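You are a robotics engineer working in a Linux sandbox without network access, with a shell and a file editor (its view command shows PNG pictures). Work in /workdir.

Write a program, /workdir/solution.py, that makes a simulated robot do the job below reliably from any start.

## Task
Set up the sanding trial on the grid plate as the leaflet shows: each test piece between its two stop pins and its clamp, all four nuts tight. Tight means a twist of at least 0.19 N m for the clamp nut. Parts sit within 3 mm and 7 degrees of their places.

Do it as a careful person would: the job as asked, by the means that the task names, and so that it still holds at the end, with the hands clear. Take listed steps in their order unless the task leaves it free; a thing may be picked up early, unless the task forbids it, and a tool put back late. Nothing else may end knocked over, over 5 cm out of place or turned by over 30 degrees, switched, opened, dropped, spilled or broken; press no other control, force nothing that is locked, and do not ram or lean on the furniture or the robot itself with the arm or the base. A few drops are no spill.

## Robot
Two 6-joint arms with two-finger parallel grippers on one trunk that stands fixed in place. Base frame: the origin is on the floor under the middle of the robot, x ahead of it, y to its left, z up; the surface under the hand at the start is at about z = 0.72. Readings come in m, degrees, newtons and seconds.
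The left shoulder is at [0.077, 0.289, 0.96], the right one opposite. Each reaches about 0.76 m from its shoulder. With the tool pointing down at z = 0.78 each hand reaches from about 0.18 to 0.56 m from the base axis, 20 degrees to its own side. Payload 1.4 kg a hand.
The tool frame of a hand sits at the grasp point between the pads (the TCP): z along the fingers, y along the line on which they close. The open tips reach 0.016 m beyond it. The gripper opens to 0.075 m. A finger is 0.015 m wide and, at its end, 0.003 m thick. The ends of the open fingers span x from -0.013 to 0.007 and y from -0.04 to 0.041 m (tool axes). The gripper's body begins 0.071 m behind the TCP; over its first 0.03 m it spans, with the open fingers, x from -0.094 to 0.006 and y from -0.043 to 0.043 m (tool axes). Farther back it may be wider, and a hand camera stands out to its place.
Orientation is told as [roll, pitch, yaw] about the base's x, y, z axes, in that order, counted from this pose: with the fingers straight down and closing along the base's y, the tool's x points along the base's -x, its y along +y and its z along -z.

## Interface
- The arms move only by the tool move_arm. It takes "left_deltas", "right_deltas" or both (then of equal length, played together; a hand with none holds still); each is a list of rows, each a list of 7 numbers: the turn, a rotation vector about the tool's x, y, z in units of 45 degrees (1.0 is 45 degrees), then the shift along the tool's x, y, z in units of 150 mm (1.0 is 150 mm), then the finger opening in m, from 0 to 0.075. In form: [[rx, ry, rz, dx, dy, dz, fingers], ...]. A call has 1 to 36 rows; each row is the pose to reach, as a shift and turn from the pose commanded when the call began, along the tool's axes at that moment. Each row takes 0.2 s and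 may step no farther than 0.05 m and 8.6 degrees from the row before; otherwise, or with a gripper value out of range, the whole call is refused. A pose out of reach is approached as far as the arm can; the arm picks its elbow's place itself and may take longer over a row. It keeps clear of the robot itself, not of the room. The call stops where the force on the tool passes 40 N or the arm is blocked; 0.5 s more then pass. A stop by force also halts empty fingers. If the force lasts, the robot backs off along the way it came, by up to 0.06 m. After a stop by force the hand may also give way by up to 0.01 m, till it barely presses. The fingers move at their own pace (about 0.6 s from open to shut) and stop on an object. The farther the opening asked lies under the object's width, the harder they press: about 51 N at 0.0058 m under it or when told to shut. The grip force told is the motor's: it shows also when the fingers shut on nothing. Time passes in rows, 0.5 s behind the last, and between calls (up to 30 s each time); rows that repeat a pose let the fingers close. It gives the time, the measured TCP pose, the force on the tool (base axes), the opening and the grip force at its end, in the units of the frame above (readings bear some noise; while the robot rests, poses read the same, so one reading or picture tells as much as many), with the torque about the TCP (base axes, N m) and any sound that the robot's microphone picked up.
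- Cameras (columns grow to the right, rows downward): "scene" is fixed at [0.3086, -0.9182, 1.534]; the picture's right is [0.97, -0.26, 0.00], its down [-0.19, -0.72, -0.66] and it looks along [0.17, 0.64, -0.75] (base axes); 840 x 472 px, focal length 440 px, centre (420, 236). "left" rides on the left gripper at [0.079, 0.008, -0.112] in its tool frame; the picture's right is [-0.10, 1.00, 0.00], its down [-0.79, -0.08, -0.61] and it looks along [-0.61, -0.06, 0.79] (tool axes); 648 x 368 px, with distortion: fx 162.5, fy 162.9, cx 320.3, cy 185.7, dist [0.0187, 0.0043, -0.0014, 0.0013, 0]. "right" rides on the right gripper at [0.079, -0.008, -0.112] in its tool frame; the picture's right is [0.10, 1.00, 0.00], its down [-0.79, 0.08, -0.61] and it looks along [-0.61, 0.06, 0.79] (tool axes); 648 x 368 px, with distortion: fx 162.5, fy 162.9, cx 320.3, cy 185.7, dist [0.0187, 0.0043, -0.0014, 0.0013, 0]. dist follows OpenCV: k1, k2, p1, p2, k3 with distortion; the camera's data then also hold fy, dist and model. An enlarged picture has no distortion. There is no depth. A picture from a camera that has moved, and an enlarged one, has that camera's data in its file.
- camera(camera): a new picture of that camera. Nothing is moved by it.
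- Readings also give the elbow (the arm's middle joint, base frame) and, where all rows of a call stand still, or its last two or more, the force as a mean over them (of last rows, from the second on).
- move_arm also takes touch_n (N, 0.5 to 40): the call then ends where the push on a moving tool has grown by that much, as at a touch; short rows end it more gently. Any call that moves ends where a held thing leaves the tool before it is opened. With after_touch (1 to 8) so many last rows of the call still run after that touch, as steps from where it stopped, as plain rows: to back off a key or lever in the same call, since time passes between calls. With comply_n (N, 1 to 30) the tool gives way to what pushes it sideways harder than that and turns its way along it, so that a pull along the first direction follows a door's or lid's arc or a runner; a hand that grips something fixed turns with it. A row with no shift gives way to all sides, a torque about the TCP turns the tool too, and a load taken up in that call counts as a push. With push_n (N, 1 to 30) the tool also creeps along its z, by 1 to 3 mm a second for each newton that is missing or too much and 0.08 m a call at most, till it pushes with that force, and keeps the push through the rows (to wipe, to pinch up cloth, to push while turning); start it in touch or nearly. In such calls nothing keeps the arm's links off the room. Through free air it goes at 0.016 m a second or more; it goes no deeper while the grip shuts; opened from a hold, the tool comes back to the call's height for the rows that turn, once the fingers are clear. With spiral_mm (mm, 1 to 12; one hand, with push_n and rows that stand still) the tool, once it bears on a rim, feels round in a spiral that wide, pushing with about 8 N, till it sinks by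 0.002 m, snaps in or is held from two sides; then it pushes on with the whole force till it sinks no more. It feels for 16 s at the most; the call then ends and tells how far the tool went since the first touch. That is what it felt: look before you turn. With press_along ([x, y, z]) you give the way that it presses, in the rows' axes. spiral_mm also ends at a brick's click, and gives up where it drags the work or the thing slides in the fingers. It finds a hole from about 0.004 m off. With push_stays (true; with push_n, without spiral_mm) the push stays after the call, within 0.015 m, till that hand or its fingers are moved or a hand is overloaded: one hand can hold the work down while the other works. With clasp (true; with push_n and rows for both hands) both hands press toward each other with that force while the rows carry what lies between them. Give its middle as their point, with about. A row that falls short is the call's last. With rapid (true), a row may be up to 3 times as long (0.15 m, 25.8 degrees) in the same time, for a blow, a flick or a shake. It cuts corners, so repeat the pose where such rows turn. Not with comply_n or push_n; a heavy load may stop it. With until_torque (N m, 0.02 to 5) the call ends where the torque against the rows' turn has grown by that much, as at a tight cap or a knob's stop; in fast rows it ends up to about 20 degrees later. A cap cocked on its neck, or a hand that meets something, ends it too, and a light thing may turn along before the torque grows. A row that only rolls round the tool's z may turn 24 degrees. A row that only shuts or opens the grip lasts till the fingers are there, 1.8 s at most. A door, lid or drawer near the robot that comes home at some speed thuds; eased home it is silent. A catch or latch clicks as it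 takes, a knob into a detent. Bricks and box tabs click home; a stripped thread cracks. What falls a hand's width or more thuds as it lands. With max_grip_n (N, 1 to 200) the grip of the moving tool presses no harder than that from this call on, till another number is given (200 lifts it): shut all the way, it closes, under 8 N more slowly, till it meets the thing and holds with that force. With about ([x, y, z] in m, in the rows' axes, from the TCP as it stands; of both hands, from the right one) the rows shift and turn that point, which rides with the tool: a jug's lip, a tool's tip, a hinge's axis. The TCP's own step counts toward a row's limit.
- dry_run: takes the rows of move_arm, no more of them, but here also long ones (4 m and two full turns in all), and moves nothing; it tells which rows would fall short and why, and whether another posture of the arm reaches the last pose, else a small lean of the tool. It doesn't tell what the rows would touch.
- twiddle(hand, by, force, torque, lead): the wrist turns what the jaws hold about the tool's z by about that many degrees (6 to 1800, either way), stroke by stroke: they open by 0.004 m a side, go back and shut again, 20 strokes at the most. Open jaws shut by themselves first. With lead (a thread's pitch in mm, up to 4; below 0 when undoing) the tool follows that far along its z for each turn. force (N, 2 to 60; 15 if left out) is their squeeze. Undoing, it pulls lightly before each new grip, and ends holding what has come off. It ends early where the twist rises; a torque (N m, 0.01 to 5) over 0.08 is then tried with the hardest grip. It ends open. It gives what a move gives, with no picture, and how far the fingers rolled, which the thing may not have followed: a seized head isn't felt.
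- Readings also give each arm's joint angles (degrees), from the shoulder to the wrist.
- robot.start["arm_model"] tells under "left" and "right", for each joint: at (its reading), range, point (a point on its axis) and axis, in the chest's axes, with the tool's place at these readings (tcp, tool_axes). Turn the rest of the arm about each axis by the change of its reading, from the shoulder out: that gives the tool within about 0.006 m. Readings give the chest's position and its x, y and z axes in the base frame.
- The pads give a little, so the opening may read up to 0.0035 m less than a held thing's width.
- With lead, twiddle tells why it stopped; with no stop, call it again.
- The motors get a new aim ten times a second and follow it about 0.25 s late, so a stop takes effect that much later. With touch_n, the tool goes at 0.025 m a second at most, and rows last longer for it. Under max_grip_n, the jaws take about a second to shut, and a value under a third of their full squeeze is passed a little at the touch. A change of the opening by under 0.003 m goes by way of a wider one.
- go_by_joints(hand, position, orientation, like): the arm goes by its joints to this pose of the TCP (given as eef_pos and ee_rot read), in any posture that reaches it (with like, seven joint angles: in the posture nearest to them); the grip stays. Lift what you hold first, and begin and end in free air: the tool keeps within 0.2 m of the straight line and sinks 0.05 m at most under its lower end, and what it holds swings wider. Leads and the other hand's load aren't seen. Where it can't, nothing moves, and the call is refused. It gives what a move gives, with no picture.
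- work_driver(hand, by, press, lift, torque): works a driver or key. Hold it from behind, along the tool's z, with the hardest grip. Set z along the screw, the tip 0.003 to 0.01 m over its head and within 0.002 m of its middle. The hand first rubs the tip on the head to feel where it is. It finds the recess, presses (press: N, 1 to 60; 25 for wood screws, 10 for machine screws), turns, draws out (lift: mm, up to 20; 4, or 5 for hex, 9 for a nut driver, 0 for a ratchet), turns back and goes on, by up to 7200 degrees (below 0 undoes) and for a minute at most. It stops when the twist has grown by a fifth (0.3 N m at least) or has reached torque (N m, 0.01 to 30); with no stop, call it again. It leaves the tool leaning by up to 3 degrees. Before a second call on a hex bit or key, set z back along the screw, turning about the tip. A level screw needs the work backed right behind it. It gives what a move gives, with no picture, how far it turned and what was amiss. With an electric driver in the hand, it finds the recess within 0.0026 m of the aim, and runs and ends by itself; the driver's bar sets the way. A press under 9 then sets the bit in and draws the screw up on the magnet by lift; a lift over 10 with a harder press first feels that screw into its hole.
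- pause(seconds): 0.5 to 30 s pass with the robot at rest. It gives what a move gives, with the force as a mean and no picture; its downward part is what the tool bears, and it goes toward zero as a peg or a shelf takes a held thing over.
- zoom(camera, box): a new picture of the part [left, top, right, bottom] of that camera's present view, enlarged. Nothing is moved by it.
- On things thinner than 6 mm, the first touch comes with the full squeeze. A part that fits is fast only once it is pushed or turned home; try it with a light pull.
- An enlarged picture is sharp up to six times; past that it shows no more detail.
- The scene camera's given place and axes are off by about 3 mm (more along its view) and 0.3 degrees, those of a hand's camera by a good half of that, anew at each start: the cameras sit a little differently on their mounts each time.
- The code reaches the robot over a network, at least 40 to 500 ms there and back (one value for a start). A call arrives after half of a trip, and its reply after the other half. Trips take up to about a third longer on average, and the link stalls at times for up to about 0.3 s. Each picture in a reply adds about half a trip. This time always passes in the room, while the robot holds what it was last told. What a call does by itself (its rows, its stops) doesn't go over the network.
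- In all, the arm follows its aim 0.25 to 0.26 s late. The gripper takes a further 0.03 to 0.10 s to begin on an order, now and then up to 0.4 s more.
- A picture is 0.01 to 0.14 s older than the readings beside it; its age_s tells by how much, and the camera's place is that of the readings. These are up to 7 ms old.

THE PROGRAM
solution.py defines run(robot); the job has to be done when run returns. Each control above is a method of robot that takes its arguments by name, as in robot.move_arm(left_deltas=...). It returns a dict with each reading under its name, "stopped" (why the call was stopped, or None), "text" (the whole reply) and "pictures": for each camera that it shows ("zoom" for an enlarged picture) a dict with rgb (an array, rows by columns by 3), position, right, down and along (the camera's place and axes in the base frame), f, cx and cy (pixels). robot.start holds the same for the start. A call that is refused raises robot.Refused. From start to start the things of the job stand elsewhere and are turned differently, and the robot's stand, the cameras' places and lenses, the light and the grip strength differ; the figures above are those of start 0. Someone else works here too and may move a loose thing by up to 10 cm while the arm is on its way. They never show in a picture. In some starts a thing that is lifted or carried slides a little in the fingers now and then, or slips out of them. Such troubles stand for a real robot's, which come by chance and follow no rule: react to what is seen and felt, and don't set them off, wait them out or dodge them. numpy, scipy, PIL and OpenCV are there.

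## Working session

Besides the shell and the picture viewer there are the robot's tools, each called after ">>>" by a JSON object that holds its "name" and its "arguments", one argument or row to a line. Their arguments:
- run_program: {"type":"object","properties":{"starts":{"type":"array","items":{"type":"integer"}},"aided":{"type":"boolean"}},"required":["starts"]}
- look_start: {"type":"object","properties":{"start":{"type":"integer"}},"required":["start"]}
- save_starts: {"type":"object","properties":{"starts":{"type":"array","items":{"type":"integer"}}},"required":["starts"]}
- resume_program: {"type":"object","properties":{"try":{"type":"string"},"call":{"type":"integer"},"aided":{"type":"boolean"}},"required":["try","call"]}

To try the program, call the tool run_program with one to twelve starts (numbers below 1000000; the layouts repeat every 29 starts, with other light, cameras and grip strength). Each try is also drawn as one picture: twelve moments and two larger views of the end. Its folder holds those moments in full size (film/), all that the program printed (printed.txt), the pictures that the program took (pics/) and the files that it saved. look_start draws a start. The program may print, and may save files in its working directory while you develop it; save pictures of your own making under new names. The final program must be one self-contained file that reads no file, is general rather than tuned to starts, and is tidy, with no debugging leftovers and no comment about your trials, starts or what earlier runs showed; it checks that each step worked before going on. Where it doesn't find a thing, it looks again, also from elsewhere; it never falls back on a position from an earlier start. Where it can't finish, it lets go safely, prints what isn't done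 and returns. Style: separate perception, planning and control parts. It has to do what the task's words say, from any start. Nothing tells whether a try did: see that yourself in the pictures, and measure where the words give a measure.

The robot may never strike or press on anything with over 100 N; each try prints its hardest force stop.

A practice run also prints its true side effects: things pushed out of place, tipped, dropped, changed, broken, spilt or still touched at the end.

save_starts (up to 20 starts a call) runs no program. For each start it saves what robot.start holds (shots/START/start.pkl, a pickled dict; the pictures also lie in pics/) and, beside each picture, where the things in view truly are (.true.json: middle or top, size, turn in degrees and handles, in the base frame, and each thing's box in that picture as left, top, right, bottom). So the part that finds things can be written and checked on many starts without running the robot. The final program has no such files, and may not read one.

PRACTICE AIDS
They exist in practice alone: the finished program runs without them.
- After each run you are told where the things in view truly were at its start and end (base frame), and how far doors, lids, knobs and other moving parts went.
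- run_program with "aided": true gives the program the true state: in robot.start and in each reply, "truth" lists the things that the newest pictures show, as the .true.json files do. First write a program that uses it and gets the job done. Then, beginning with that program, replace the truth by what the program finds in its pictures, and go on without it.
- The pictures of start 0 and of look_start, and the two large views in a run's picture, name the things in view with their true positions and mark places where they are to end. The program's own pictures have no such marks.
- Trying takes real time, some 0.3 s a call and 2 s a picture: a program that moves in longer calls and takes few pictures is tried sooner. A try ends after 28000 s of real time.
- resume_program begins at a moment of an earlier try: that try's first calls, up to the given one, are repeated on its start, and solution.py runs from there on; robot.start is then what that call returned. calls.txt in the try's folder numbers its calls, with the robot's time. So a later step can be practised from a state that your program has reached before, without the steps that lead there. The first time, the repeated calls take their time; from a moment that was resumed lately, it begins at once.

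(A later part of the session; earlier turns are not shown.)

```bash
cd /workdir && cat src/4_*.py
```

```text
# ======================================================================================
# Planning
# ======================================================================================

JOINTS = [0, 1, 3, 4, 5, 6]


class Chain:
    """An arm's kinematics as its joints read, in the base frame."""

    def __init__(self, model, chest):
        self.at = np.array(model["at"])[JOINTS] * DEG
        self.limits = np.array(model["range"])[JOINTS] * DEG
        self.limits[2] = 20 * DEG, 160 * DEG
        self.points = apply(chest, np.array(model["point"])[JOINTS])
        self.axes = np.array(model["axis"])[JOINTS] @ chest[:3, :3].T
        self.axes /= np.linalg.norm(self.axes, axis=1)[:, None]
        self.tool = chest @ frame(model["tcp"], Rotation.from_matrix(np.array(model["tool_axes"]).T).as_matrix())
        self.shoulder = self.points[0]
        wrist = self.points[5] + self.axes[5] * ((self.points[4] - self.points[5]) @ self.axes[5])
        self.wrist = np.r_[apply(inv(self.tool), wrist), 1]
        self.lengths = np.linalg.norm(np.diff(np.r_[self.points[1:4], [wrist]], axis=0), axis=1)
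        self.posture = self._posture(self.tool)
        self.signs = np.sign(np.diag([self._posture(self.forward(self.at + turn)[0]) - self.posture
                                      for turn in np.eye(6) * DEG]))

    def forward(self, angles):
        """The tool's pose, and a point on each joint's axis with its direction."""
        pose, points, axes = np.eye(4), [], []
        for point, axis, angle in zip(self.points, self.axes, angles - self.at):
            points.append(apply(pose, point))
            axes.append(pose[:3, :3] @ axis)
            pose = pose @ nudge(np.r_[0, 0, 0, axis * angle], point)
        return pose @ self.tool, np.array(points), np.array(axes)

    def _posture(self, tools):
        upper, fore, hand = self.lengths
        x, y, z = np.moveaxis((tools @ self.wrist)[..., :3] - self.shoulder, -1, 0)
        bearing = np.arctan2(y, x)
        outward, across = (np.stack([np.cos(a), np.sin(a), 0 * a], -1) for a in (bearing, bearing + np.pi / 2))
        fingers = tools[..., :3, 2]
        pitch = np.arctan2((fingers * outward).sum(-1), -fingers[..., 2])
        out = np.hypot(x, y) - np.linalg.norm((self.points[1] - self.shoulder)[:2]) - hand * np.sin(pitch)
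        up = z - (self.points[1] - self.shoulder)[2] + hand * np.cos(pitch)
        elbow = np.arccos(np.clip((out ** 2 + up ** 2 - upper ** 2 - fore ** 2) / (2 * upper * fore), -1, 1))
        lift = np.arctan2(out, up) - np.arctan2(fore * np.sin(elbow), upper + fore * np.cos(elbow))
        swing = np.arccos(np.clip((fingers * across).sum(-1), -1, 1))
        roll = np.arctan2((tools[..., :3, 0] * across).sum(-1), (tools[..., :3, 1] * across).sum(-1))
        return np.stack([bearing, lift, elbow, -pitch - lift - elbow, swing, roll], -1)

    def solve(self, tools):
        """The joint angles, elbow up, for one tool pose or many."""
        return self.at + self.signs * (self._posture(tools) - self.posture)

    def torques(self, angles, load):
        """What each joint bears of the arm's weight and of a load in the hand."""
        pose, points, axes = self.forward(angles)
        masses = np.array([1.4, 1.0, 0.45, 0.4, 0.7, load])
        centres = np.r_[(points[1:3] + points[2:4]) / 2, points[4:6], apply(pose, [(-0.03, 0, -0.1), (0, 0, 0.01)])]
        moments = np.cross(centres - points[:, None], (0, 0, -9.81)) * np.triu(np.tile(masses, (6, 1)), -1)[..., None]
        return (moments.sum(1) * axes).sum(1)

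    def room(self, tools):
        """Roughly how far the hand and its camera stay from the robot's body."""
        balls = np.array([(80, 0, -108, 31), (48, 0, -132, 54), (-36, 0, -64, 77), (-87, 0, -50, 51)]) * MM
        centres = balls[:, :3] @ tools[..., :3, :3].swapaxes(-1, -2) + tools[..., None, :3, 3]
        return (np.linalg.norm(np.maximum(np.abs(centres) - (0.156, 0.434, 0.841), 0), axis=-1) - balls[:, 3]).min(-1)

    def margin(self, angles):
        """How far the joints stay from their limits; below zero where a pose is out of reach."""
        return np.minimum(angles - self.limits[:, 0], self.limits[:, 1] - angles).min(-1)


class Calibration:
    """A Kalman filter for where a hand truly is, in the plate's frame, when its joints read so.

    The state holds the plate's place in the base frame, the tilt of the robot's stand, the
    tool's offset on the wrist and, for each joint, a zero error, its sag under the arm's
    weight, its play and what is left over at the present posture.
    """
    PLATE, TILT, TOOL, ZERO, SAG, PLAY, REST = np.split(np.arange(36), [4, 6, 12, 18, 24, 30])
    REST_SPREAD = np.array([0.07, 0.05, 0.04, 0.1, 0.08, 0.07]) * DEG

    def __init__(self, chain, plate, angles):
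        self.chain, self.angles, self.sides, self.load = chain, angles, np.zeros(6), 0.0
        self.state = np.zeros(36)
        self.state[self.PLATE] = *plate[:3, 3], yaw_of(plate)
        self.state[self.SAG] = np.array([0, 0.05, 0.05, 0.3, 0.3, 0]) * DEG
        self.state[self.PLAY] = np.array([-0.14, 0, 0, 0, 0, 0]) * DEG
        self.spread = np.diag(np.r_[
            0.03, 0.03, 0.003, 5 * DEG, [0.8 * DEG] * 2, [1.5 * MM] * 3, [0.7 * DEG] * 3,
            np.array([1, 1, 1.5, 3, 3, 3]) * DEG,
            np.array([0.01, 0.1, 0.2, 0.5, 0.8, 0.01]) * DEG, np.array([0.05, 0.01, 0.01, 0.2, 0.1, 0.05]) * DEG,
            self.REST_SPREAD] ** 2)

    @property
    def plate(self):
        return nudge(np.r_[0, 0, 0, -self.state[self.TILT], 0], self.chain.shoulder) @ level(*self.state[self.PLATE])

    def _sides_at(self, angles):
        return np.clip(self.sides + (angles - self.angles) / (0.15 * DEG), -1, 1)

    def _kept_at(self, angles):
        turns = np.abs(angles - self.angles)
        return np.exp(-turns / (3 * DEG) - turns.max() / (30 * DEG) - 0.05)

    def _model(self, angles):
        """The motion from the read pose to the true one, and its slopes at the tool."""
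        pose, points, axes = self.chain.forward(angles)
        torques = self.chain.torques(angles, self.load)
        sides = self._sides_at(angles)
        sides[1:5] = np.tanh(torques[1:5] / 0.15)
        kept = np.ones(6) if angles is self.angles else self._kept_at(angles)
        gains = np.c_[np.eye(6), np.diag(torques), np.diag(sides), np.diag(kept)]
        motion = base = inv(self.plate)
        for j, error in enumerate(gains @ self.state[self.ZERO[0]:]):
            points[j], axis = apply(motion, points[j]), motion[:3, :3] @ axes[j]
            motion, axes[j] = nudge(np.r_[0, 0, 0, axis * error], points[j]) @ motion, axis
        tool = motion @ pose @ nudge(self.state[self.TOOL], np.zeros(3))
        tip = tool[:3, 3]
        by_base = twist_map(base @ frame(self.chain.shoulder), tip)
        slopes = np.c_[-by_base[:, :3], -twist_map(np.eye(4), tip)[:, 5], by_base[:, 3:5], twist_map(tool, tip),
                       np.c_[np.cross(axes, tip - points), axes].T @ gains]
        return tool @ inv(pose), slopes

    def follow(self, angles):
        """Takes note that the joints have moved."""
        keep = np.r_[np.ones(self.REST[0]), self._kept_at(angles)]
        self.sides, self.angles = self._sides_at(angles), angles
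        self.state *= keep
        self.spread = self.spread * np.outer(keep, keep)
        self.spread[self.REST, self.REST] += self.REST_SPREAD ** 2 * (1 - keep[self.REST] ** 2)

    def true_pose(self, read):
        return self._model(self.angles)[0] @ read

    def doubt(self):
        """The spread of the true pose, as a twist about the tool."""
        slopes = self._model(self.angles)[1]
        return slopes @ self.spread @ slopes.T

    def reading_for(self, goal):
        """The pose to be read, and its joint angles, when the tool is truly at goal; None if out of reach."""
        angles = self.angles
        for _ in range(3):
            read = inv(self._model(angles)[0]) @ goal
            angles = self.chain.solve(read)
        return (read, angles) if self.chain.margin(angles) > -0.5 * DEG else None

    def rough_angles(self, goals):
        return self.chain.solve(self.plate @ goals) - self.state[self.ZERO]

    def learn(self, read, seen, spread):
        """Takes in that the tool is at seen, within spread, with the present estimate already counted in."""
        slopes, before = self._model(self.angles)[1], self.doubt()
        gain = self.spread @ slopes.T @ np.linalg.inv(before)
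        for _ in range(3):
            pose = self.true_pose(read)
            self.state += gain @ twist_between(pose, seen, pose[:3, 3])
        self.spread = self.spread - gain @ (before - spread) @ gain.T
        self.spread = (self.spread + self.spread.T) / 2


class Drive:
    """Keeps track of the pose that an arm's motors aim at, which leads the arm by its friction and its load."""
    FRICTION = np.array([0.17, 0.05, 0.12, 0.23, 0.28, 0.27]) * DEG
    FRICTION_PER_TORQUE = 0.04 * DEG
    STIFFNESS = np.array([80, 80, 80, 10, 10, 10])
    SMALLEST_TURN = np.array([0.08, 0.1, 0.25, 0.25, 0.2, 0.2]) * DEG

    def __init__(self, chain, read):
        self.chain, self.aim, self.sides = chain, read, np.zeros(6)

    def lead(self, angles, load):
        torques = self.chain.torques(angles, load)
        sag = (torques - self.chain.torques(angles, 0.0)) / self.STIFFNESS
        return self.sides * (self.FRICTION + self.FRICTION_PER_TORQUE * np.abs(torques)) - sag

    def aims(self, angles, poses, load):
        """The aims that take the arm from these joint angles through the read poses."""
        aims = []
        for pose in poses:
            before, angles = angles, self.chain.solve(pose)
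            self.sides = np.clip(self.sides + (angles - before) / self.SMALLEST_TURN, -1, 1)
            aims.append(self.chain.forward(angles + self.lead(angles, load))[0])
        return aims

    def revise(self, angles, load, trust):
        """Corrects the aim, by a share, from where the arm has come to rest in free air."""
        known = self.chain.solve(self.aim)
        self.aim = self.chain.forward(known + trust * (angles + self.lead(angles, load) - known))[0]


OPEN = 0.075
TRAVEL = 40 * MM                    # fingertips and loads clear everything at this height over the plate
PAD = np.array([0, 0, 11.5 * MM])   # the spot between the pads that takes hold, in the tool's frame


@dataclass(eq=False)
class Grasp:
    tool: np.ndarray        # the tool's pose in the thing's frame
    width: float

    @property
    def opening(self):
        return min(OPEN, self.width + 14 * MM)


@dataclass(eq=False)
class Leg:
    """One arm takes a thing with one grasp to a place: its final one, or one to change the grasp."""
    arm: object
    grasp: Grasp
    place: np.ndarray
    final: bool


def grasps_for(thing):
    """The ways to take a thing from above as it lies."""
    floor = thing.corners[:, 2].min()
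    grasps = []
    for point, line, width in thing.kind.holds:
        across = thing.pose[:3, :3] @ line
        for side in (1, -1) if abs(across[2]) < 0.3 else ():
            for tilt in np.arange(-40, 51, 10 if thing.upright else 5) * DEG:
                axes = tool_axes(np.arctan2(-side * across[0], side * across[1]), tilt)
                tool = frame(apply(thing.pose, np.array(point) * MM) - axes @ PAD, axes)
                tool[2, 3] += max(0, floor + 2 * MM - lowest(tool))
                grasps.append(Grasp(inv(thing.pose) @ tool, width * MM))
    return grasps


def lowest(tools, load=np.zeros((0, 3))):
    """The height of the lowest point of the fingertips and of a load, given in the tool's frame."""
    points = np.r_[np.array([(-6, 0, 16), (6, 0, 16)]) * MM, load]
    return (tools[..., 2, :3] @ points.T).min(-1) + tools[..., 2, 3]


def hand_points(opening):
    """Points on the fingers, the gripper's body and the camera, in the tool's frame."""
    half = opening / 2 / MM
    points = [(x, side * (half + np.interp(z, FINGER[:, 0], FINGER[:, 2])), z)
              for z in (15.5, 8, 0, -13, -30, -55) for side in (-1, 1)
              for x in np.linspace(np.interp(z, FINGER[:, 0], FINGER[:, 1]), 6, 3 if z >= 0 else 5)]
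    points += [(x, y, -71) for x in np.linspace(-94, 6, 6) for y in np.linspace(-1, 1, 6) * max(43, half + 25)]
    points += [(x, y, z) for x, z in ((69, -120), (89, -104), (103, -122)) for y in (-21, 0, 21)]
    return np.array(points) * MM


def clearance(tools, opening, things):
    """The room around the hand at each of the tool poses; room above a thing counts threefold."""
    hand = hand_points(opening)
    points = hand @ tools[:, :3, :3].transpose(0, 2, 1) + tools[:, None, :3, 3]
    gaps = 3 * (points[..., 2] - TABLE)
    for thing in things:
        axes = rot((0, 0, yaw_of(thing.pose)))
        corners = thing.corners @ axes
        low, high = corners.min(0), corners.max(0)
        close = (points[..., 2] < high[2] + 0.01) & (np.abs(points - thing.middle)[..., :2].max(-1) < thing.kind.size.max() + 0.02)
        local = points[close] @ axes
        beside = np.linalg.norm(np.maximum(np.maximum(low - local, local - high), 0)[:, :2], axis=1)
        gaps[close] = np.minimum(gaps[close], np.maximum(beside, 3 * (local[:, 2] - high[2])))
    return (gaps - 0.07 * (16 * MM - hand[:, 2])).min(1)


def efforts(arm, kind, poses, grasps, things, most_tilt=60 * DEG):
    """How awkward each grasp is for an arm with the thing at each pose; infinite where it cannot be done."""
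    tools = np.array(poses)[:, None] @ np.array([grasp.tool for grasp in grasps])
    raised = tools.copy()
    raised[..., 2, 3] += TRAVEL - np.array([Thing(kind, pose).corners[:, 2].min() for pose in poses])[:, None]
    angles = arm.calibration.rough_angles(tools)
    margin = np.minimum(arm.chain.margin(angles), arm.chain.margin(arm.calibration.rough_angles(raised))) / DEG
    cost = np.where(margin > 4, (np.maximum(18 - margin, 0) / 10) ** 2, np.inf)
    cost += 0.3 * (angles[..., 5] / (90 * DEG)) ** 2 + 0.3 * ((angles[..., 4] - 90 * DEG) / (30 * DEG)) ** 2
    cost += np.minimum((np.maximum(25 * MM - arm.chain.room(arm.calibration.plate @ tools), 0) / (15 * MM)) ** 2, 6)
    tilts = np.arccos(np.clip(-tools[..., 2, 2], -1, 1))
    cost += np.where(tilts < most_tilt, 0.5 * (tilts / (30 * DEG)) ** 2, np.inf)
    openings = np.array([grasp.opening for grasp in grasps])
    for opening in set(openings):
        chosen = np.isfinite(cost) & (openings == opening)
        room = clearance(tools[chosen], opening, things) / MM
        cost[chosen] += np.where(room > 1, (np.maximum(6 - room, 0) / 3) ** 2, np.inf)
    return cost


def free_places(bench, thing, goal, lean=0):
    """Poses on bare table, between where a thing is and where it goes, to put it down for a while."""
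    radius = np.linalg.norm(thing.kind.size[:2]) / 2 + 12 * MM
    free = bench.bare | (np.linalg.norm((bench.spots - thing.middle)[..., :2], axis=-1) < radius + 0.02)
    room = (cv2.distanceTransform(free.astype(np.uint8), cv2.DIST_L2, 5) - 0.5) * CELL
    outlines = [cv2.convexHull(other.corners[:, :2].astype(np.float32)) for other in bench.around(thing)]
    spots = [(x, y) for x, y, _ in bench.spots[::2, ::2][room[::2, ::2] > radius]
             if all(cv2.pointPolygonTest(outline, (x, y), True) < -radius for outline in outlines)]
    spots.sort(key=lambda spot: np.linalg.norm(spot - thing.middle[:2]) + np.linalg.norm(spot - goal[:2, 3]))
    rest = thing.kind.resting(lean)
    return [level(x, y, TABLE, yaw) @ rest for x, y in spots[:24:2] + spots[24:200:8] for yaw in np.arange(0, 360, 30) * DEG]


def plan_legs(arms, bench, thing, goal, whim):
    """The first legs of the ways to bring a thing to its goal, the easiest first; whim shuffles that order a little."""
    kind, things, grasps = thing.kind, bench.around(thing), grasps_for(thing)

    def costs_at(places, grasps, most_tilt=60 * DEG):
        return np.array([efforts(arm, kind, places, grasps, things, most_tilt) for arm in arms])

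    def ranked(costs, places, finals):
        for index in np.argsort(costs + whim * np.random.default_rng(whim).random((len(arms), 1, len(grasps))), axis=None)[:150]:
            a, p, g = np.unravel_index(index, costs.shape)
            if np.isfinite(costs[a, p, g]):
                dbg(quiet=("      leg", arms[a].side, "final" if p < finals else pp(places[p]), "cost", round(costs[a, p, g], 1), "tilts", [round(np.arctan2(-T[2, 0], -T[2, 2]) / DEG) for T in (thing.pose @ grasps[g].tool, places[p] @ grasps[g].tool)], "yaws", round(yaw_of(thing.pose @ grasps[g].tool) / DEG), round(yaw_of(places[p] @ grasps[g].tool) / DEG), "width", round(grasps[g].width / MM)))
                yield Leg(arms[a], grasps[g], places[p], p < finals)

    goals = [goal @ level(0, 0, 0, yaw) for yaw in np.arange(0, 2 * np.pi - 1e-6, kind.symmetry or 15 * DEG)]
    take, fit = costs_at([thing.pose], grasps), costs_at(goals, grasps, {NUT: 5, CLAMP: 25}.get(kind, 60) * DEG)
    direct = take + fit
    easy = direct < (np.inf if kind is PIN else 4)
    yield from ranked(np.where(easy, direct, np.inf), goals, len(goals))
    spots = free_places(bench, thing, goal)
    rest = costs_at(spots, grasps)
    onward = (rest + fit.min(1, keepdims=True)).min((0, 2))
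    way = np.array([distance(spot, thing.pose) + distance(spot, goal) for spot in spots]) - distance(thing.pose, goal)
    relays = take + rest + (onward + 3 + 5 * way)[:, None]
    yield from ranked(np.concatenate([np.where(easy, np.inf, direct), relays], 1), goals + spots, len(goals))


def turning_range(arm, place, tool):
    """The widest run of a nut's turns, clockwise, that an arm can follow with the tool so placed on it."""
    turns = yaw_of(arm.facing(place[:3, 3], 0, 0)) - yaw_of(place @ tool) + np.arange(140, -141, -5) * DEG
    easy = arm.is_easy(np.array([place @ level(0, 0, 0, turn) @ tool for turn in turns]))
    runs = np.split(np.arange(len(turns)), np.flatnonzero(np.diff(easy)) + 1)
    return turns[max(runs, key=lambda run: easy[run].sum())]
```

```bash
cd /workdir && cat src/5_*.py
```

```text
# ======================================================================================
# Control
# ======================================================================================

class Trouble(Exception):
    """A step did not work out."""


class Moved(Trouble):
    """A thing is not where it was last seen."""


class Missing(Trouble):
    """A thing is nowhere to be found."""


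class Lost(Trouble):
    """A thing has got away, near the pose that it last had."""

    def __init__(self, thing, how):
        super().__init__(f"the {thing.kind.name} {how}")
        self.thing = thing


class Arm:
    """One arm with its gripper and camera. Poses are true poses in the plate's frame."""

    def __init__(self, robot, side):
        start = robot.start
        self.robot, self.side = robot, side
        self.chain = Chain(start["arm_model"][side], frame(start["chest position"], np.array(start["chest axes"]).T))
        self.outward = 1 if side == "left" else -1
        self.grip = OPEN
        self.held = self.hold = self.calibration = None     # hold is the tool's pose in the held thing's frame
        self._note(start)
        self.calibration = Calibration(self.chain, np.eye(4), self.angles)
        self.drive = Drive(self.chain, self.read)
        picture = start["pictures"][side]
        self.gains = colour_cast(picture["rgb"])
        self.wide = View(picture, self.gains)
        self.mount = inv(self.read) @ self.wide.pose
        self.ready = self.parked = False

    # ---- readings

    def _note(self, reply):
        side = self.side
        turn = Rotation.from_euler("xyz", reply[side + "_ee_rot"], degrees=True).as_matrix()
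        self.read = frame(reply[side + "_eef_pos"], turn @ tool_axes(0, 0))
        self.opening = reply[side + "_opening"]
        self.force, self.torque = np.array(reply[side + "_force"]), np.array(reply[side + "_wrist_torque"])
        self.angles = self.chain.solve(self.read)
        if self.calibration:
            self.calibration.follow(self.angles)
        if self.held:
            self.held.pose = self.pose @ inv(self.hold)
        return reply

    @property
    def pose(self):
        return self.calibration.true_pose(self.read)

    @property
    def load(self):
        """The corners of the held thing in the tool's frame."""
        return apply(inv(self.hold), self.held.kind.corners) if self.held else np.zeros((0, 3))

    def in_base(self, x, y, z, yaw=0, tilt=0):
        return inv(self.calibration.plate) @ frame((x, y, z), tool_axes(yaw * DEG, tilt * DEG))

    @property
    def shoulder(self):
        return apply(inv(self.calibration.plate), self.chain.shoulder)

    def facing(self, point, turn, tilt):
        """The tool at a point, with the camera looking away from the shoulder but for a turn."""
        x, y, _ = point - self.shoulder
        return frame(point, tool_axes(np.arctan2(y, x) + turn, tilt))

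    def is_easy(self, tools):
        return ((self.chain.margin(self.calibration.rough_angles(tools)) > 7 * DEG)
                & (self.chain.room(self.calibration.plate @ tools) > 5 * MM))

    # ---- moving

    def _rows(self, base, poses):
        rows, last = [], np.zeros(3)
        for step in inv(base) @ np.array(poses):
            turn = rotvec(step)
            long_way = turn * (1 - 2 * np.pi / max(np.linalg.norm(turn), 1e-9))
            last = min(turn, long_way, key=lambda way: np.linalg.norm(way - last))
            rows.append([*(last / (45 * DEG)).tolist(), *(step[:3, 3] / 0.15).tolist(), float(self.grip)])
        return rows

    def _send(self, aims, **options):
        """Sends the motors through these aims, in rows that are short enough."""
        starts = [self.drive.aim] + aims[:-1]
        aims = [row for start, end in zip(starts, aims) for row in self._line(start, end, 0.048, 8.3 * DEG)]
        self.parked = False
        while aims:
            batch, aims = aims[:36], aims[36:]
            rows = self._rows(self.drive.aim, batch)
            reply = self._note(self.robot.move_arm(**{self.side + "_deltas": rows}, **options))
            self.drive.aim = batch[-1]
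            stop = reply["stopped"] or ""
            if stop:
                self.drive.aim = self.read
            if self.held and ("left the tool" in stop or self.opening < 3 * MM):
                thing, self.held = self.held, None
                self.let_go()
                raise Lost(thing, "slipped out of the fingers")
            if "torque grew" in stop:
                return
            if stop:
                raise Trouble(f"the {self.side} arm was {stop}")
            if any("out of reach" in key for key in reply):
                self.drive.revise(self.angles, self.calibration.load, 1.0)
                raise Trouble(f"the {self.side} arm fell short")

    def _line(self, start, end, step, turn=7.6 * DEG):
        twist = twist_between(start, end, start[:3, 3])
        count = int(np.ceil(max(np.linalg.norm(twist[:3]) / step, np.linalg.norm(twist[3:]) / turn, 1e-6)))
        return [nudge(twist * (k + 1) / count, start[:3, 3]) @ start for k in range(count)]

    def _swing(self, start, angles, end, end_angles):
        """Read poses along a joint motion, kept off the robot's body and with the lowest point on a straight ramp."""
        shares = np.linspace(0, 1, 121)
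        poses = [self.chain.forward(angles + share * (end_angles - angles))[0] for share in shares]
        heights = np.linspace(lowest(start, self.load), lowest(end, self.load), len(shares))
        rooms = np.minimum(self.chain.room(start) + 0.15 * shares, self.chain.room(end) + 0.15 * (1 - shares))
        path = [start]
        for k, (share, pose) in enumerate(zip(shares, poses)):
            pose[2, 3] += heights[k] - lowest(pose, self.load)
            pose[0, 3] += 1.3 * max(0, min(rooms[k], 30 * MM) - self.chain.room(pose))
            gap = twist_between(path[-1], pose, path[-1][:3, 3])
            pace = 0.5 if len(path) == 1 or share > 0.93 else 1.0
            if k and (np.linalg.norm(gap[:3]) > 0.04 * pace or np.linalg.norm(gap[3:]) > 7.5 * DEG * pace):
                path.append(poses[k - 1])
        return path[1:] + self._line(path[-1], end, 0.04)

    def _path(self, goals, step):
        """Read poses through the goals: straight to near ones, by the joints to far ones."""
        poses, last, angles = [], self.read, self.angles
        for goal in goals:
            found = self.calibration.reading_for(goal)
            if found is None:
                raise Trouble(f"the {self.side} hand cannot reach {np.round(goal[:3, 3], 3)}")
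            read, next_angles = found
            far = distance(last, read) > 0.06 or np.abs(next_angles - angles)[[0, 5]].max() > 25 * DEG
            poses += self._swing(last, angles, read, next_angles) if far else self._line(last, read, step)
            last, angles = read, next_angles
        return poses

    def move(self, *goals, grip=None, step=0.015, touching=False, **options):
        """Goes through the goals. With touching, something may hold the hand back on the way."""
        self.grip = self.grip if grip is None else grip
        start, poses = self.read, self._path(goals, step)
        self._send(self.drive.aims(self.angles, poses + poses[-1:], self.calibration.load), **options)
        if not touching:
            way, miss = (np.linalg.norm((pose - poses[-1])[:3, 3]) for pose in (start, self.read))
            self.drive.revise(self.angles, self.calibration.load, min(1.0, 0.4 + way / 0.2 + (miss / (5 * MM)) ** 2))
        dbg("         move miss", tw(twist_between(poses[-1], self.read, poses[-1][:3, 3])), "way", round(np.linalg.norm((start - poses[-1])[:3, 3]) / MM), self.force)

    def settle(self, goal, within):
        """Goes to a near goal, and tries again while the joints' friction keeps the hand off it."""
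        for _ in range(4):
            self.move(goal, step=6 * MM)
            dbg("      settle", tw(twist_between(self.pose, goal, self.pose[:3, 3])), self.force)
            if np.linalg.norm((self.pose - goal)[:3, 3]) < within:
                break

    def raised(self, pose):
        return shifted(pose, z=max(0, TRAVEL - lowest(pose, self.load)))

    def rise(self):
        if lowest(self.pose, self.load) < TRAVEL - 8 * MM:
            self.move(shifted(self.pose, z=8 * MM), self.raised(self.pose), step=8 * MM)

    def travel(self, goal, grip=None):
        """Rises clear of everything and goes to the goal, or to a clear height above it."""
        self.rise()
        self.move(self.raised(goal), grip=grip)

    def can_reach(self, *goals):
        """Asks the robot whether the arm gets through these poses without meeting itself."""
        try:
            poses = self._path(goals, 0.1)
        except Trouble:
            return False
        poses = poses[::-1][::int(np.ceil(len(poses) / 36))][::-1]
        try:
            reply = self.robot.dry_run(**{self.side + "_deltas": self._rows(self.drive.aim, poses)})
        except self.robot.Refused:
            return True
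        return not any("fall short" in key for key in reply)

    def park(self):
        if not self.parked:
            self.travel(self.in_base(0.24, 0.54 * self.outward, 0.9, 35 * self.outward))
            self.parked = True

        self.grip = opening
        self._send([self.drive.aim] * 2)

    def take(self, thing, hold):
        self.held, self.hold, self.calibration.load = thing, hold, thing.kind.mass
        thing.pose = self.pose @ inv(hold)

    def let_go(self, room=10 * MM):
        """Stops pushing and carrying first, so that the arm does not spring away as the fingers open."""
        self.calibration.load = 0.0
        if self.held:
            self.held, self.drive.sides = None, np.zeros(6)
            self._send(self.drive.aims(self.angles, [self.read] * 2, 0.0))
        if self.grip == 0:
            self.set_grip(min(OPEN, self.opening + room))

    # ---- looking

    def look(self, at=None, zoom=1.0):
        """A picture from the hand camera, enlarged about a point if asked."""
        self.wide.pose = self.pose @ self.mount
        if zoom > 1:
            size = np.array(self.wide.hidden.shape[::-1])
            half = size / zoom / 2
            middle = np.clip(self.wide.pixels(at), half, size - half)
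            corners = np.round(np.r_[middle - half, middle + half]).astype(int).tolist()
            picture = self.robot.zoom(camera=self.side, box=corners)["pictures"]["zoom"]
        else:
            picture = self.robot.camera(camera=self.side)["pictures"][self.side]
        view = View(picture, self.gains)
        view.pose = self.pose @ self.mount
        body = box(100, 130, -100, -58) + (-0.044, 0, 0)
        view.hide([apply(self.pose, solid) for solid in finger_solids(self.opening) + [body]])
        return view

    def look_closely(self, thing):
        """An enlarged picture that a thing fills well, with some room around it."""
        self.wide.pose = self.pose @ self.mount
        pixels = self.wide.pixels(thing.corners)
        extent = np.ptp(pixels, axis=0) + 0.03 * self.wide.scale(thing.middle)
        return self.look(thing.middle, min(6.0, (self.wide.hidden.shape[::-1] / extent).min()))

    def fix_mount(self):
        """Finds how the camera sits on the hand from the outline of the fingers."""
        tool = self.pose
        view = self.look(tool[:3, 3], 2.2)
        view.hidden[:] = 0
        view.hide([apply(tool, box(120, 160, -100, -45) + (-0.05, 0, 0))])
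        fingers = [apply(tool, solid) for solid in finger_solids(self.opening)]
        prior = np.diag([3 * MM] * 3 + [0.2 * DEG] * 3) ** 2
        fit = fit_solids(view, [(fingers, "shade")], 5 * MM, prior, view.pose[:3, 3])
        if fit.edges > 0.5:
            self.mount = inv(tool) @ inv(nudge(fit.twist, view.pose[:3, 3])) @ view.pose
        dbg("   mount", pp(self.mount), round(fit.edges, 2))
        return fit.edges > 0.5

    def fix_on_plate(self, view, bench):
        """Corrects the hand's pose by what the picture shows of the plate."""
        pivot = self.pose[:3, 3]
        things = bench.studs + bench.placed + bench.loose + [self.held] * bool(self.held)
        fit = fit_plate(view, things, [t for t in bench.placed if t.kind is CLAMP], self.calibration.doubt(), pivot)
        dbg("      plate", tw(fit.twist), "sd", tw(np.sqrt(np.diag(fit.spread)))[:3], round(fit.edges, 2), fit.spots)
        if fit.spots < 5 and not (self.ready and fit.edges > 0.5 and surface_at(pivot) > TABLE):
            return False
        self.calibration.learn(self.read, inv(nudge(fit.twist, pivot)) @ self.pose, fit.spread)
        view.pose = self.pose @ self.mount
        if self.held:
            self.held.pose = self.pose @ inv(self.hold)
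        return True
```

```bash
cd /workdir && cat src/6_*.py; cat dev/recorder.py dev/sum.sh dev/edit.py
```

```text
# ======================================================================================
# The job
# ======================================================================================

THREAD_LEAD = 1.25 * MM
SLACK_TORQUE, TIGHT_TORQUE = 0.1, 0.33      # N m beyond what the wrist reads while a nut runs free
NUT_HOLD = frame(tool_axes(0, 0) @ -PAD + (0, 0, 9.5 * MM), tool_axes(0, 0))

# Where the hands look from, in the base frame: x, y, z, yaw and tilt.
LOOKOUTS = {
    "right": [(0.32, -0.22, 0.96, 0, 10), (0.30, -0.50, 0.96, -10, 5), (0.46, -0.50, 0.96, -10, 20),
              (0.32, -0.68, 0.96, -30, 15), (0.48, -0.25, 0.96, 0, 20), (0.26, -0.36, 0.93, 0, -15)],
    "left": [(0.32, 0.04, 0.96, -25, 15), (0.30, 0.22, 0.96, 0, 5), (0.48, 0.10, 0.96, -20, 25),
             (0.42, 0.34, 0.96, 0, 15), (0.26, 0.12, 0.93, -20, -15)],
}
KINDS = (RACK, PIN, CLAMP, NUT) + PIECES


class Job:
    def __init__(self, robot):
        self.robot = robot
        self.right, self.left = self.arms = [Arm(robot, "right"), Arm(robot, "left")]
        self.bench = Bench()
        self.steps = leaflet_steps()
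        self.done = {}
        self.started = []       # the nut that is on a stud but not yet tight

    # ---- getting to know the bench

    def use(self, arm):
        """Clears the way for an arm."""
        for other in self.arms:
            if other is not arm:
                other.park()

    def prepare(self, arm):
        """Finds the plate and teaches the arm how its readings relate to it."""
        self.use(arm)
        mounted = False
        for spot in LOOKOUTS[arm.side]:
            arm.travel(arm.in_base(*spot), grip=OPEN)
            mounted = mounted or arm.fix_mount()
            plate = find_plate(arm.look())
            if plate is not None:
                break
        else:
            raise Trouble("the grid plate was not found")
        dbg("   plate at", pp(plate))
        arm.calibration = Calibration(arm.chain, plate, arm.angles)
        for x, y, z, turn, tilt in ((0, 0.12, 0.12, 0, 10), (0.02, 0.1, 0.08, 85, 0), (0.04, 0.08, 0.08, 0, 35),
                                    (0.02, 0.1, 0.07, -85, 0), (-0.03, 0.13, 0.07, 0, -15)):
            goal = arm.facing((x, y * arm.outward, z), turn * DEG, tilt * DEG)
            if arm.calibration.reading_for(goal):
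                arm.travel(goal)
                arm.ready |= arm.fix_on_plate(arm.look(), self.bench)
                mounted = mounted or arm.fix_mount()
        if not arm.ready:
            raise Trouble(f"the {arm.side} camera could not make out the plate's holes")

    def glance(self, arm, kinds=KINDS):
        """Takes a wide picture, to correct the hand's pose and to see what lies around."""
        view = arm.look()
        arm.fix_on_plate(view, self.bench)
        if kinds:
            self.bench.notice(view.without([arm.held] * bool(arm.held)), kinds)

    def survey(self, arm, enough, least=0):
        """Looks around from one place after another until enough() holds."""
        for count, spot in enumerate(LOOKOUTS[arm.side]):
            if count >= least and enough():
                break
            self.use(arm)
            arm.travel(arm.in_base(*spot), grip=OPEN)
            self.glance(arm)
        for t in self.bench.loose: dbg("   knows", t.kind.name, pp(arm.calibration.plate @ frame(t.middle, t.pose[:3, :3])), round(t.score, 2))

    def look_over(self, point):
        """Brings one camera after another to where it sees a point well, and yields its arm."""
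        for turn, height in ((0, 0.07), (60, 0.09), (-60, 0.09)):
            for arm in sorted(self.arms, key=lambda arm: np.linalg.norm(arm.shoulder - point) - 0.1 * (not arm.parked)):
                goals = [arm.facing((*point[:2], height), turn * DEG, tilt * DEG) for tilt in (0, 20, 40, -20)]
                goals = [goal for goal in goals if arm.is_easy(goal)]
                if goals:
                    self.use(arm)
                    arm.travel(goals[0], grip=OPEN)
                    yield arm
                    break

    def look_for(self, lost):
        """Looks for a thing that has got away, around where it last was."""
        self.bench.fallen.add(lost.kind)
        for arm in self.look_over(lost.middle):
            self.glance(arm)
            for t in self.bench.of_kind(lost.kind): dbg("   knows", t.kind.name, pp(frame(t.middle, t.pose[:3, :3])), round(t.score, 2))
            if len(self.bench.of_kind(lost.kind)) >= self.wanted(lost.kind):
                break

    def wanted(self, kind):
        return sum(step.kind is kind for step in self.steps if step not in self.done)

    def find(self, kind, goal):
        """A loose thing of a kind: a fallen one first, else the handiest."""
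        for _ in range(2):
            for arm in self.arms[::-1] if kind in PIECES else self.arms:
                if not self.bench.of_kind(kind):
                    self.survey(arm, lambda: self.bench.of_kind(kind))
            if self.bench.of_kind(kind) and kind in PIECES:
                return max(self.bench.of_kind(kind), key=lambda thing: thing.score)
            if self.bench.of_kind(kind):
                return min(self.bench.of_kind(kind), key=lambda thing: np.linalg.norm(thing.middle - self.right.shoulder)
                           + 0.3 * distance(thing.pose, goal) + thing.upright)
            self.bench.fallen.add(kind)
        raise Missing(f"no loose {kind.name} was found")

    # ---- taking and carrying

    def spot(self, arm, thing, height):
        """Measures a thing that lies before the hand at about this height."""
        view = self.bench.clear_view(arm.look_closely(thing), thing)
        start = Thing(thing.kind, slid(thing.pose, view.pose, height), seated=thing.seated)
        seen = max((refine_resting(view, start, reach * MM) for reach in (3, 7)), key=lambda t: t.score)
        dbg("      spot", tw(twist_between(thing.pose, seen.pose, thing.middle)), round(seen.score, 2), "z", round(seen.pose[2, 3] / MM, 1))
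        if seen.score < 0.55:
            self.bench.loose.remove(thing)
            raise Moved(f"the {thing.kind.name} is not where it was seen")
        thing.pose = seen.pose

    def pick(self, arm, thing, grasp):
        planned = Thing(thing.kind, thing.pose)
        arm.travel(thing.pose @ grasp.tool, grip=grasp.opening)
        self.glance(arm)
        if (thing not in self.bench.loose or not same_place(thing, planned) or abs(thing.turned_from(planned.pose)) > 15 * DEG
                or clearance((thing.pose @ grasp.tool)[None], grasp.opening, self.bench.around(thing))[0] < -1 * MM):
            raise Moved(f"the {thing.kind.name} is not where it was seen")
        height = thing.pose[2, 3]
        self.spot(arm, thing, height)
        goal = thing.pose @ grasp.tool
        arm.move(shifted(goal, z=thing.corners[:, 2].max() + 5 * MM - lowest(goal)))
        self.spot(arm, thing, height)
        arm.settle(thing.pose @ grasp.tool, 1.5 * MM)
        self.spot(arm, thing, height)
        before = inv(thing.pose) @ arm.pose
        arm.set_grip(0)
        dbg("      closed", arm.opening, arm.force)
        self.bench.loose.remove(thing)
        if abs(arm.opening - grasp.width) > 6 * MM:
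            arm.set_grip(grasp.opening)
            raise Lost(thing, "was missed by the fingers")
        arm.take(thing, before @ frame((0, apply(inv(before), thing.kind.middle)[1], 0)))
        self.check_hold(arm)
        thing.seated = False
        arm.move(shifted(arm.pose, z=15 * MM), arm.raised(arm.pose), step=5 * MM)
        dbg("      lifted", arm.opening, arm.force)

    def check_hold(self, arm):
        """Measures how the thing sits in the fingers, where it may have slid."""
        thing = arm.held
        view, swivel = arm.look_closely(thing), 4.0 if thing.kind is CLAMP else 1.0
        seen = refine(view, thing, (1.0, 0.7, 0.7, 1.0, 0.7, swivel), 4 * MM, arm.pose[:3, :3])
        dbg("      hold", tw(twist_between(inv(arm.hold), inv(arm.pose) @ seen.pose, apply(inv(arm.pose), thing.middle))), round(seen.score, 2))
        if seen.score < 0.6:
            slid_on = refine(view, thing, (2.5, 0.7, 4.0, 1.5, 8.0, swivel), 8 * MM, arm.pose[:3, :3])
            dbg("      hold2", tw(twist_between(inv(arm.hold), inv(arm.pose) @ slid_on.pose, apply(inv(arm.pose), thing.middle))), round(slid_on.score, 2))
            if slid_on.score > seen.score + 0.15 and np.linalg.norm(slid_on.middle - thing.middle) < 10 * MM:
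                seen = slid_on
        if seen.score > 0.5:
            arm.take(thing, inv(seen.pose) @ arm.pose)

    def choose_leg(self, thing, goal, whim):
        """The easiest first leg on a thing's way to the goal that the robot says it can make."""
        blocked = []
        for leg in plan_legs(self.arms, self.bench, thing, goal, whim):
            arm, start, end = leg.arm, thing.pose @ leg.grasp.tool, leg.place @ leg.grasp.tool
            if any(arm is other and np.allclose(pose, tool, atol=0.02) for other, pose in blocked for tool in (start, end)):
                continue
            self.use(arm)
            arm.rise()
            dbg(*DEBUG["quiet"])
            if not arm.can_reach(arm.raised(start), shifted(start, x=-8 * MM, z=-8 * MM)):
                blocked.append((arm, start))
            elif not arm.can_reach(arm.raised(start), arm.raised(end), shifted(end, x=-8 * MM, z=-8 * MM)):
                blocked.append((arm, end))
            else:
                return leg
        raise Trouble(f"no way was found to bring the {thing.kind.name} to its place")

    def fetch(self, kind, goal, whim):
        """Takes a thing so that it can go to the goal, putting it down to change the grasp if need be."""
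        for _ in range(4):
            thing = self.find(kind, goal)
            leg = self.choose_leg(thing, goal, whim)
            self.pick(leg.arm, thing, leg.grasp)
            if leg.final:
                return leg.arm, leg.place
            self.put_down(leg.arm, leg.place)
        raise Trouble(f"the {kind.name} could not be brought to its place")

    def bring(self, arm, place):
        arm.travel(place @ arm.hold)
        self.glance(arm)
        self.check_hold(arm)

    def put_down(self, arm, place):
        """Puts the held thing on the table."""
        thing = arm.held
        self.bring(arm, place)
        arm.move(shifted(place, z=7 * MM) @ arm.hold)
        self.sink(arm, place, -4 * MM)
        arm.let_go()
        thing.pose = frame((*thing.pose[:2, 3], place[2, 3]), place[:3, :3])
        self.bench.loose.append(thing)
        arm.rise()

    # ---- fitting

    def line_up(self, arm, place, within):
        """Lowers the held thing to a place in free air, by sight, so that the joints keep moving one way."""
        for count, height in enumerate((7, 3, 0, -0.7, 7, 3, 0, -0.7, 7, 3, 0)):
            arm.move(shifted(place, z=height * MM) @ arm.hold, step=6 * MM)
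            self.glance(arm, ())
            miss = twist_between(arm.held.pose, place, place[:3, 3])
            dbg("      line up", height, tw(miss), arm.force)
            if height < 4 and np.linalg.norm(miss[:2]) < within + 0.08 * MM * count and np.linalg.norm(miss[3:]) < 1 * DEG:
                return

    def sink(self, arm, place, height):
        """Lowers the held thing straight down to a height over its place; tells how high it has stayed."""
        arm.move(shifted(arm.pose, z=place[2, 3] + height - arm.held.pose[2, 3]), step=2 * MM, touching=True)
        dbg("      sink", round(height / MM), tw(twist_between(place, arm.held.pose, place[:3, 3])), arm.force)
        return arm.held.pose[2, 3] - place[2, 3]

    def fit_in(self, arm, place, mouth, is_in):
        """Lowers the held thing into a hole or over a stud, met at the height of mouth, until is_in() holds."""
        self.bring(arm, place)
        for attempt in range(8):
            aside = 0.7 * np.sqrt(attempt) * MM * np.array([np.cos(2.4 * attempt), np.sin(2.4 * attempt)])
            self.line_up(arm, shifted(place, *aside, mouth + 3 * MM), 0.7 * MM)
            if is_in(self.sink(arm, place, mouth - 8 * MM)):
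                return
            arm.move(shifted(arm.pose, z=place[2, 3] + mouth + 12 * MM - arm.held.pose[2, 3]), step=5 * MM)
            self.check_hold(arm)
        raise Trouble(f"the {arm.held.kind.name} does not go into its place")

    def slide_home(self, arm, place, mouth):
        self.fit_in(arm, place, mouth, lambda height: height < mouth - 4 * MM
                    and any(self.sink(arm, place, -depth * MM) < 3 * MM for depth in (3, 7)))

    def lay_against_pins(self, arm, place):
        self.bring(arm, place)
        arm.move(shifted(place, x=-5 * MM, z=24 * MM) @ arm.hold)
        aim = shifted(place, x=-0.3 * MM)
        for attempt in range(5):
            if attempt:
                arm.move(shifted(arm.pose, x=-2 * MM, z=14 * MM), step=5 * MM)
            self.line_up(arm, shifted(aim, x=-1.5 * MM, z=3 * MM), 1.0 * MM)
            arm.move(shifted(aim, z=-2 * MM) @ arm.hold, step=2 * MM, touching=True)
            self.glance(arm, ())
            self.check_hold(arm)
            miss = twist_between(arm.held.pose, place, place[:3, 3])
            dbg("      laid", tw(miss), arm.force)
            if np.linalg.norm(miss[:2]) < 1.3 * MM + 0.15 * MM * attempt:
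                break
            aim = shifted(aim, *np.clip(0.5 * miss[:2], -1 * MM, 1 * MM))
        if miss[2] < -1 * MM:
            self.sink(arm, place, -3 * MM)

    def measure(self, arm, kind, place, height=0.0):
        """The thing that is expected at a place, as the camera finds it there."""
        self.glance(arm, ())
        thing = Thing(kind, shifted(place, z=height), seated=kind is PIN)
        view = self.bench.clear_view(arm.look_closely(thing), thing)
        spread = (3, 3, 0.3, 0.1, 0.1, 5) if kind in PIECES else (0.5, 0.5, 3, 0.1, 0.1, 5 if kind is CLAMP else 0.01)
        seen = max((refine(view, thing, spread, reach * MM) for reach in (3, 7)), key=lambda t: t.score)
        dbg("   measured", kind.name, tw(twist_between(place, seen.pose, place[:3, 3])), round(seen.score, 2))
        return seen

    def accept(self, seen, step):
        """Books a thing as placed if it sits well within the tolerance, else as loose or lost."""
        if seen.score < 0.45:
            raise Lost(seen, "is not to be seen at its place")
        if np.linalg.norm((seen.pose - step.place)[:3, 3]) > 2.3 * MM or abs(seen.turned_from(step.place)) > 4.5 * DEG:
            self.bench.loose.append(seen)
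            raise Moved(f"the {seen.kind.name} does not sit well")
        self.bench.placed.append(seen)
        self.done[step] = seen

    # ---- tightening

    def turns_for(self, arm, place, hold):
        """The turns of a nut, clockwise, that make the longest stroke which the arm can follow."""
        turns = turning_range(arm, place, hold)
        for cut in (0, 2, 3, 4, 5):
            turns = turns[cut:len(turns) - cut]
            tools = [shifted(place, z=5 * MM) @ level(0, 0, 0, turn) @ hold for turn in turns[::3]]
            if len(turns) > 9 and arm.can_reach(arm.raised(tools[0]), *tools):
                dbg("      turns", (turns[[0, -1]] + yaw_of(place @ hold)) / DEG)
                return turns
        raise Trouble(f"the {arm.side} hand has no room to turn the nut")

    def stroke(self, arm, tools, twists):
        """Turns the held nut through these tool poses; tells whether it has become tight.

        The twists read so far are mostly those of the nut running free, so they tell the wrist's own friction.
        """
        def twist():
            twists.append(arm.torque[2])
            dbg("         twist", round(yaw_of(arm.pose) / DEG), arm.torque, arm.force)
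            return twists[-1] - np.median(twists[:12])

        yaws = np.array([yaw_of(tool) for tool in tools])
        ahead = tools[1:]
        while ahead:
            arm.move(ahead.pop(0), touching=True)
            felt = twist()
            if felt > TIGHT_TORQUE:
                return True
            if ahead and felt < SLACK_TORQUE:
                arm.move(*ahead[::-1][::3][::-1], touching=True, until_torque=0.27)
                ahead = tools[max(np.argmin(np.abs(wrap(yaws - yaw_of(arm.pose)))), len(tools) - len(ahead)) + 1:]
                twist()
        return False

    def set_on_stud(self, arm, place):
        """Sets the held nut on its stud and gives it a first turn."""
        mouth = STUD.size[2] - place[2, 3]
        turns = self.turns_for(arm, place, arm.hold)
        self.fit_in(arm, place @ level(0, 0, 0, turns[0]), mouth, lambda height: height < mouth - 1.2 * MM)
        low = shifted(place, z=arm.held.pose[2, 3] - place[2, 3] - 3 * MM)
        self.started.append(Thing(NUT, place))
        try:
            self.stroke(arm, [low @ level(0, 0, 0, turn) @ arm.hold for turn in turns], [])
        finally:
            arm.let_go(14 * MM)

    def tighten(self, place):
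        """Turns the nut that is on a stud, stroke by stroke, until it is down and tight."""
        arm = max(self.arms, key=lambda arm: len(turning_range(arm, place, NUT_HOLD)) + 8 * (not arm.parked))
        self.use(arm)
        turns = self.turns_for(arm, place, NUT_HOLD)
        nut, height, twists = self.started[0], 6 * MM, []

        def tools(height):
            return [shifted(place, z=height) @ level(0, 0, 0, turn) @ NUT_HOLD for turn in turns]

        arm.travel(tools(height)[0], grip=NUT.size[0] + 14 * MM)
        for _ in range(int(16 * MM / THREAD_LEAD * 2 * np.pi / (turns[0] - turns[-1]))):
            seen = self.measure(arm, NUT, place, height)
            if seen.score < 0.45:
                self.started.clear()
                raise Lost(seen, "has come off its stud")
            height = seen.pose[2, 3] - place[2, 3]
            arm.settle(tools(height)[0], 1.2 * MM)
            arm.set_grip(0)
            arm.take(nut, NUT_HOLD)
            try:
                tight = self.stroke(arm, tools(height - 2.5 * MM), twists)
                height = nut.pose[2, 3] - place[2, 3]
                dbg("      stroke", tight, tw(twist_between(place, nut.pose, place[:3, 3]))[:5], arm.force, arm.opening)
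            finally:
                arm.let_go(14 * MM)
            if tight and height < 2 * MM:
                return arm
            height = max(height, 0)
            arm.move(*tools(height + 3 * MM)[::3][::-1])
        raise Trouble("the nut does not get tight")

    # ---- the steps

    def carry_out(self, step, whim):
        if not self.started:
            arm, place = self.fetch(step.kind, step.place, whim)
            if step.kind is PIN:
                self.slide_home(arm, place, -PIN.corners[:, 2].min())
            elif step.kind is CLAMP:
                self.slide_home(arm, place, STUD.size[2])
            elif step.kind is NUT:
                self.set_on_stud(arm, place)
            else:
                self.lay_against_pins(arm, place)
        if step.kind is NUT:
            arm, place = self.tighten(step.place), step.place
            self.started.clear()
        arm.let_go()
        arm.rise()
        self.accept(self.measure(arm, step.kind, place), step)

    def free_hands(self):
        """Puts down on the table whatever a hand still holds, and lifts the hands clear."""
        for arm in self.arms:
            arm.rise()
            if arm.held:
                thing = arm.held
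                places = free_places(self.bench, thing, thing.pose, round(lean_of(thing.pose) / DEG) * (not thing.upright))
                costs = efforts(arm, thing.kind, places, [Grasp(arm.hold, arm.opening)], self.bench.around())[:, 0]
                ranked = [places[k] for k in np.argsort(costs + [3 * distance(place, thing.pose) for place in places])]
                self.put_down(arm, next((place for place in ranked[:40] if arm.can_reach(
                    arm.raised(place @ arm.hold), shifted(place, x=-8 * MM, z=-8 * MM) @ arm.hold)), ranked[0]))

    def attempt(self, step):
        """Carries a step out, starting it anew when it goes wrong."""
        lost, failures = None, 0
        for _ in range(10):
            dbg("STEP", step.kind.name, step.letter)
            try:
                self.free_hands()
                if lost:
                    self.look_for(lost)
                lost = None
                return self.carry_out(step, failures)
            except (Trouble, self.robot.Refused) as trouble:
                dbg("!!", trouble)
                lost, reason = getattr(trouble, "thing", lost), trouble
                failures += not isinstance(trouble, Moved)
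                if isinstance(trouble, Missing):
                    break
        raise Trouble(reason)

    def get_ready(self):
        self.prepare(self.left)
        self.survey(self.left, lambda: all(self.bench.of_kind(kind) for kind in PIECES), 3)
        self.prepare(self.right)
        self.survey(self.right, lambda: all(len(self.bench.of_kind(k)) >= self.wanted(k) for k in (PIN, CLAMP, NUT)), 3)

    def do(self):
        self.get_ready()
        for step in self.steps:
            if step not in self.done:
                self.attempt(step)


def run(robot):
    job = Job(robot)
    for part in (job.do, job.free_hands, lambda: job.use(None)):
        try:
            part()
        except (Trouble, robot.Refused) as trouble:
            print("Stopped:", trouble)
    for step in job.steps:
        if step not in job.done:
            print(f"Not done: {step.kind.name} at {step.letter}")

# ---- development harness (not part of the final program)
import pickle as _pickle, sys as _sys, traceback as _tb, time as _time
DEBUG = {"log": [], "t": 0.0, "out": _sys.stdout, "n": 0, "snap": None}
RESUME = None
def _pack(o):
    if isinstance(o, dict):
        return {k: (("png", cv2.imencode(".png", v)[1].tobytes()) if k == "rgb" else _pack(v)) for k, v in o.items()}
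    return o
class _Pickler(_pickle.Pickler):
    def persistent_id(self, o):
        if isinstance(o, type) and globals().get(o.__name__) is o and o.__module__ == Kind.__module__: return ("class", o.__name__)
        if isinstance(o, Kind): return ("kind", o.name)
        if type(o).__name__ in ("Recorder", "Replay"): return ("robot", None)
class _Unpickler(_pickle.Unpickler):
    def persistent_load(self, key):
        if key[0] == "class": return globals()[key[1]]
        if key[0] == "kind": return [k for k in globals().values() if isinstance(k, Kind) and k.name == key[1]][0]
        return DEBUG["robot"]
_attempt, _init = Job.attempt, Job.__init__
def _attempt2(self, step, *a):
    if DEBUG["snap"]:
        for arm in self.arms: arm.wide.log = arm.wide.log[:1, :1]
        with open(f"{DEBUG['snap']}/snap_{DEBUG['n']}.pkl", "wb") as f: _Pickler(f).dump(self.__dict__)
    return _attempt(self, step, *a)
Job.attempt = _attempt2
def _init2(self, robot):
    if not RESUME: return _init(self, robot)
    DEBUG["robot"] = robot; DEBUG["n"] = robot.n = RESUME[1]
    self.__dict__.update(_Unpickler(open(f"{RESUME[0]}/snap_{RESUME[1]}.pkl", "rb")).load())
    Job.get_ready = lambda self: None
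    for k, v in Bench().__dict__.items(): self.bench.__dict__.setdefault(k, v)
Job.__init__ = _init2
class Recorder:
    def __init__(self, robot):
        self._robot, self.start, self.Refused = robot, robot.start, robot.Refused
        self._f = open("calls.pkl", "wb"); _pickle.dump(_pack(dict(self.start)), self._f); self.n = 0
    def __getattr__(self, name):
        def call(**kw):
            self.n += 1; DEBUG["n"] = self.n
            try: r = getattr(self._robot, name)(**kw)
            except self.Refused as e:
                _pickle.dump((name, kw, str(e)), self._f); self._f.flush(); dbg("REFUSED", name, e); raise
            DEBUG["t"] = r.get("time_s", DEBUG["t"]); DEBUG["last"] = r
            _pickle.dump((name, kw, _pack(dict(r))), self._f); self._f.flush()
            extra = [l for l in r["text"].split("\n") if name not in ("zoom", "camera") and not any(l.startswith(p) for p in ("left_", "right_", "chest", "time_s", "left joints allow", "right joints allow", "every row is in"))]
            if extra or r["stopped"]: dbg("        >>", name, extra or r["stopped"])
            return r
        return call
def dbg(*a, quiet=None):
    if quiet: DEBUG["quiet"] = quiet; return
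    with np.printoptions(precision=2, suppress=True, linewidth=200):
        print(f"#{DEBUG.get('n', 0)} {DEBUG['t']:.0f}s", *a, file=DEBUG["out"], flush=True)
def tw(t): return np.asarray(t)[:6] * [1e3, 1e3, 1e3, 1 / DEG, 1 / DEG, 1 / DEG]
def pp(T): return np.r_[T[:3, 3] * 1e3, np.round(rotvec(T) / DEG, 1)]
_run = run
def run(robot):
    DEBUG["out"] = open("dbg.txt", "w"); DEBUG["snap"] = "."
    try: _run(Recorder(robot))
    except Exception as e:
        dbg(_tb.format_exc()); print("CRASH", repr(e))
#!/bin/bash
# sum.sh RUN [pattern] : the main events of tries
for d in /workdir/runs/$1*; do echo "== $d"; grep -E "${2:-STEP|!!|Trace|Error|REFUSED|>>}" $d/dbg.txt | sed 's/  */ /g' | cut -c1-${3:-150}; done
def edit(p, *pairs):
    p = p if p.startswith("/") else "/workdir/" + p
    s = open(p).read()
    for a, b in pairs:
        assert s.count(a) == 1, (p, a, s.count(a))
        s = s.replace(a, b)
    open(p, "w").write(s)
```

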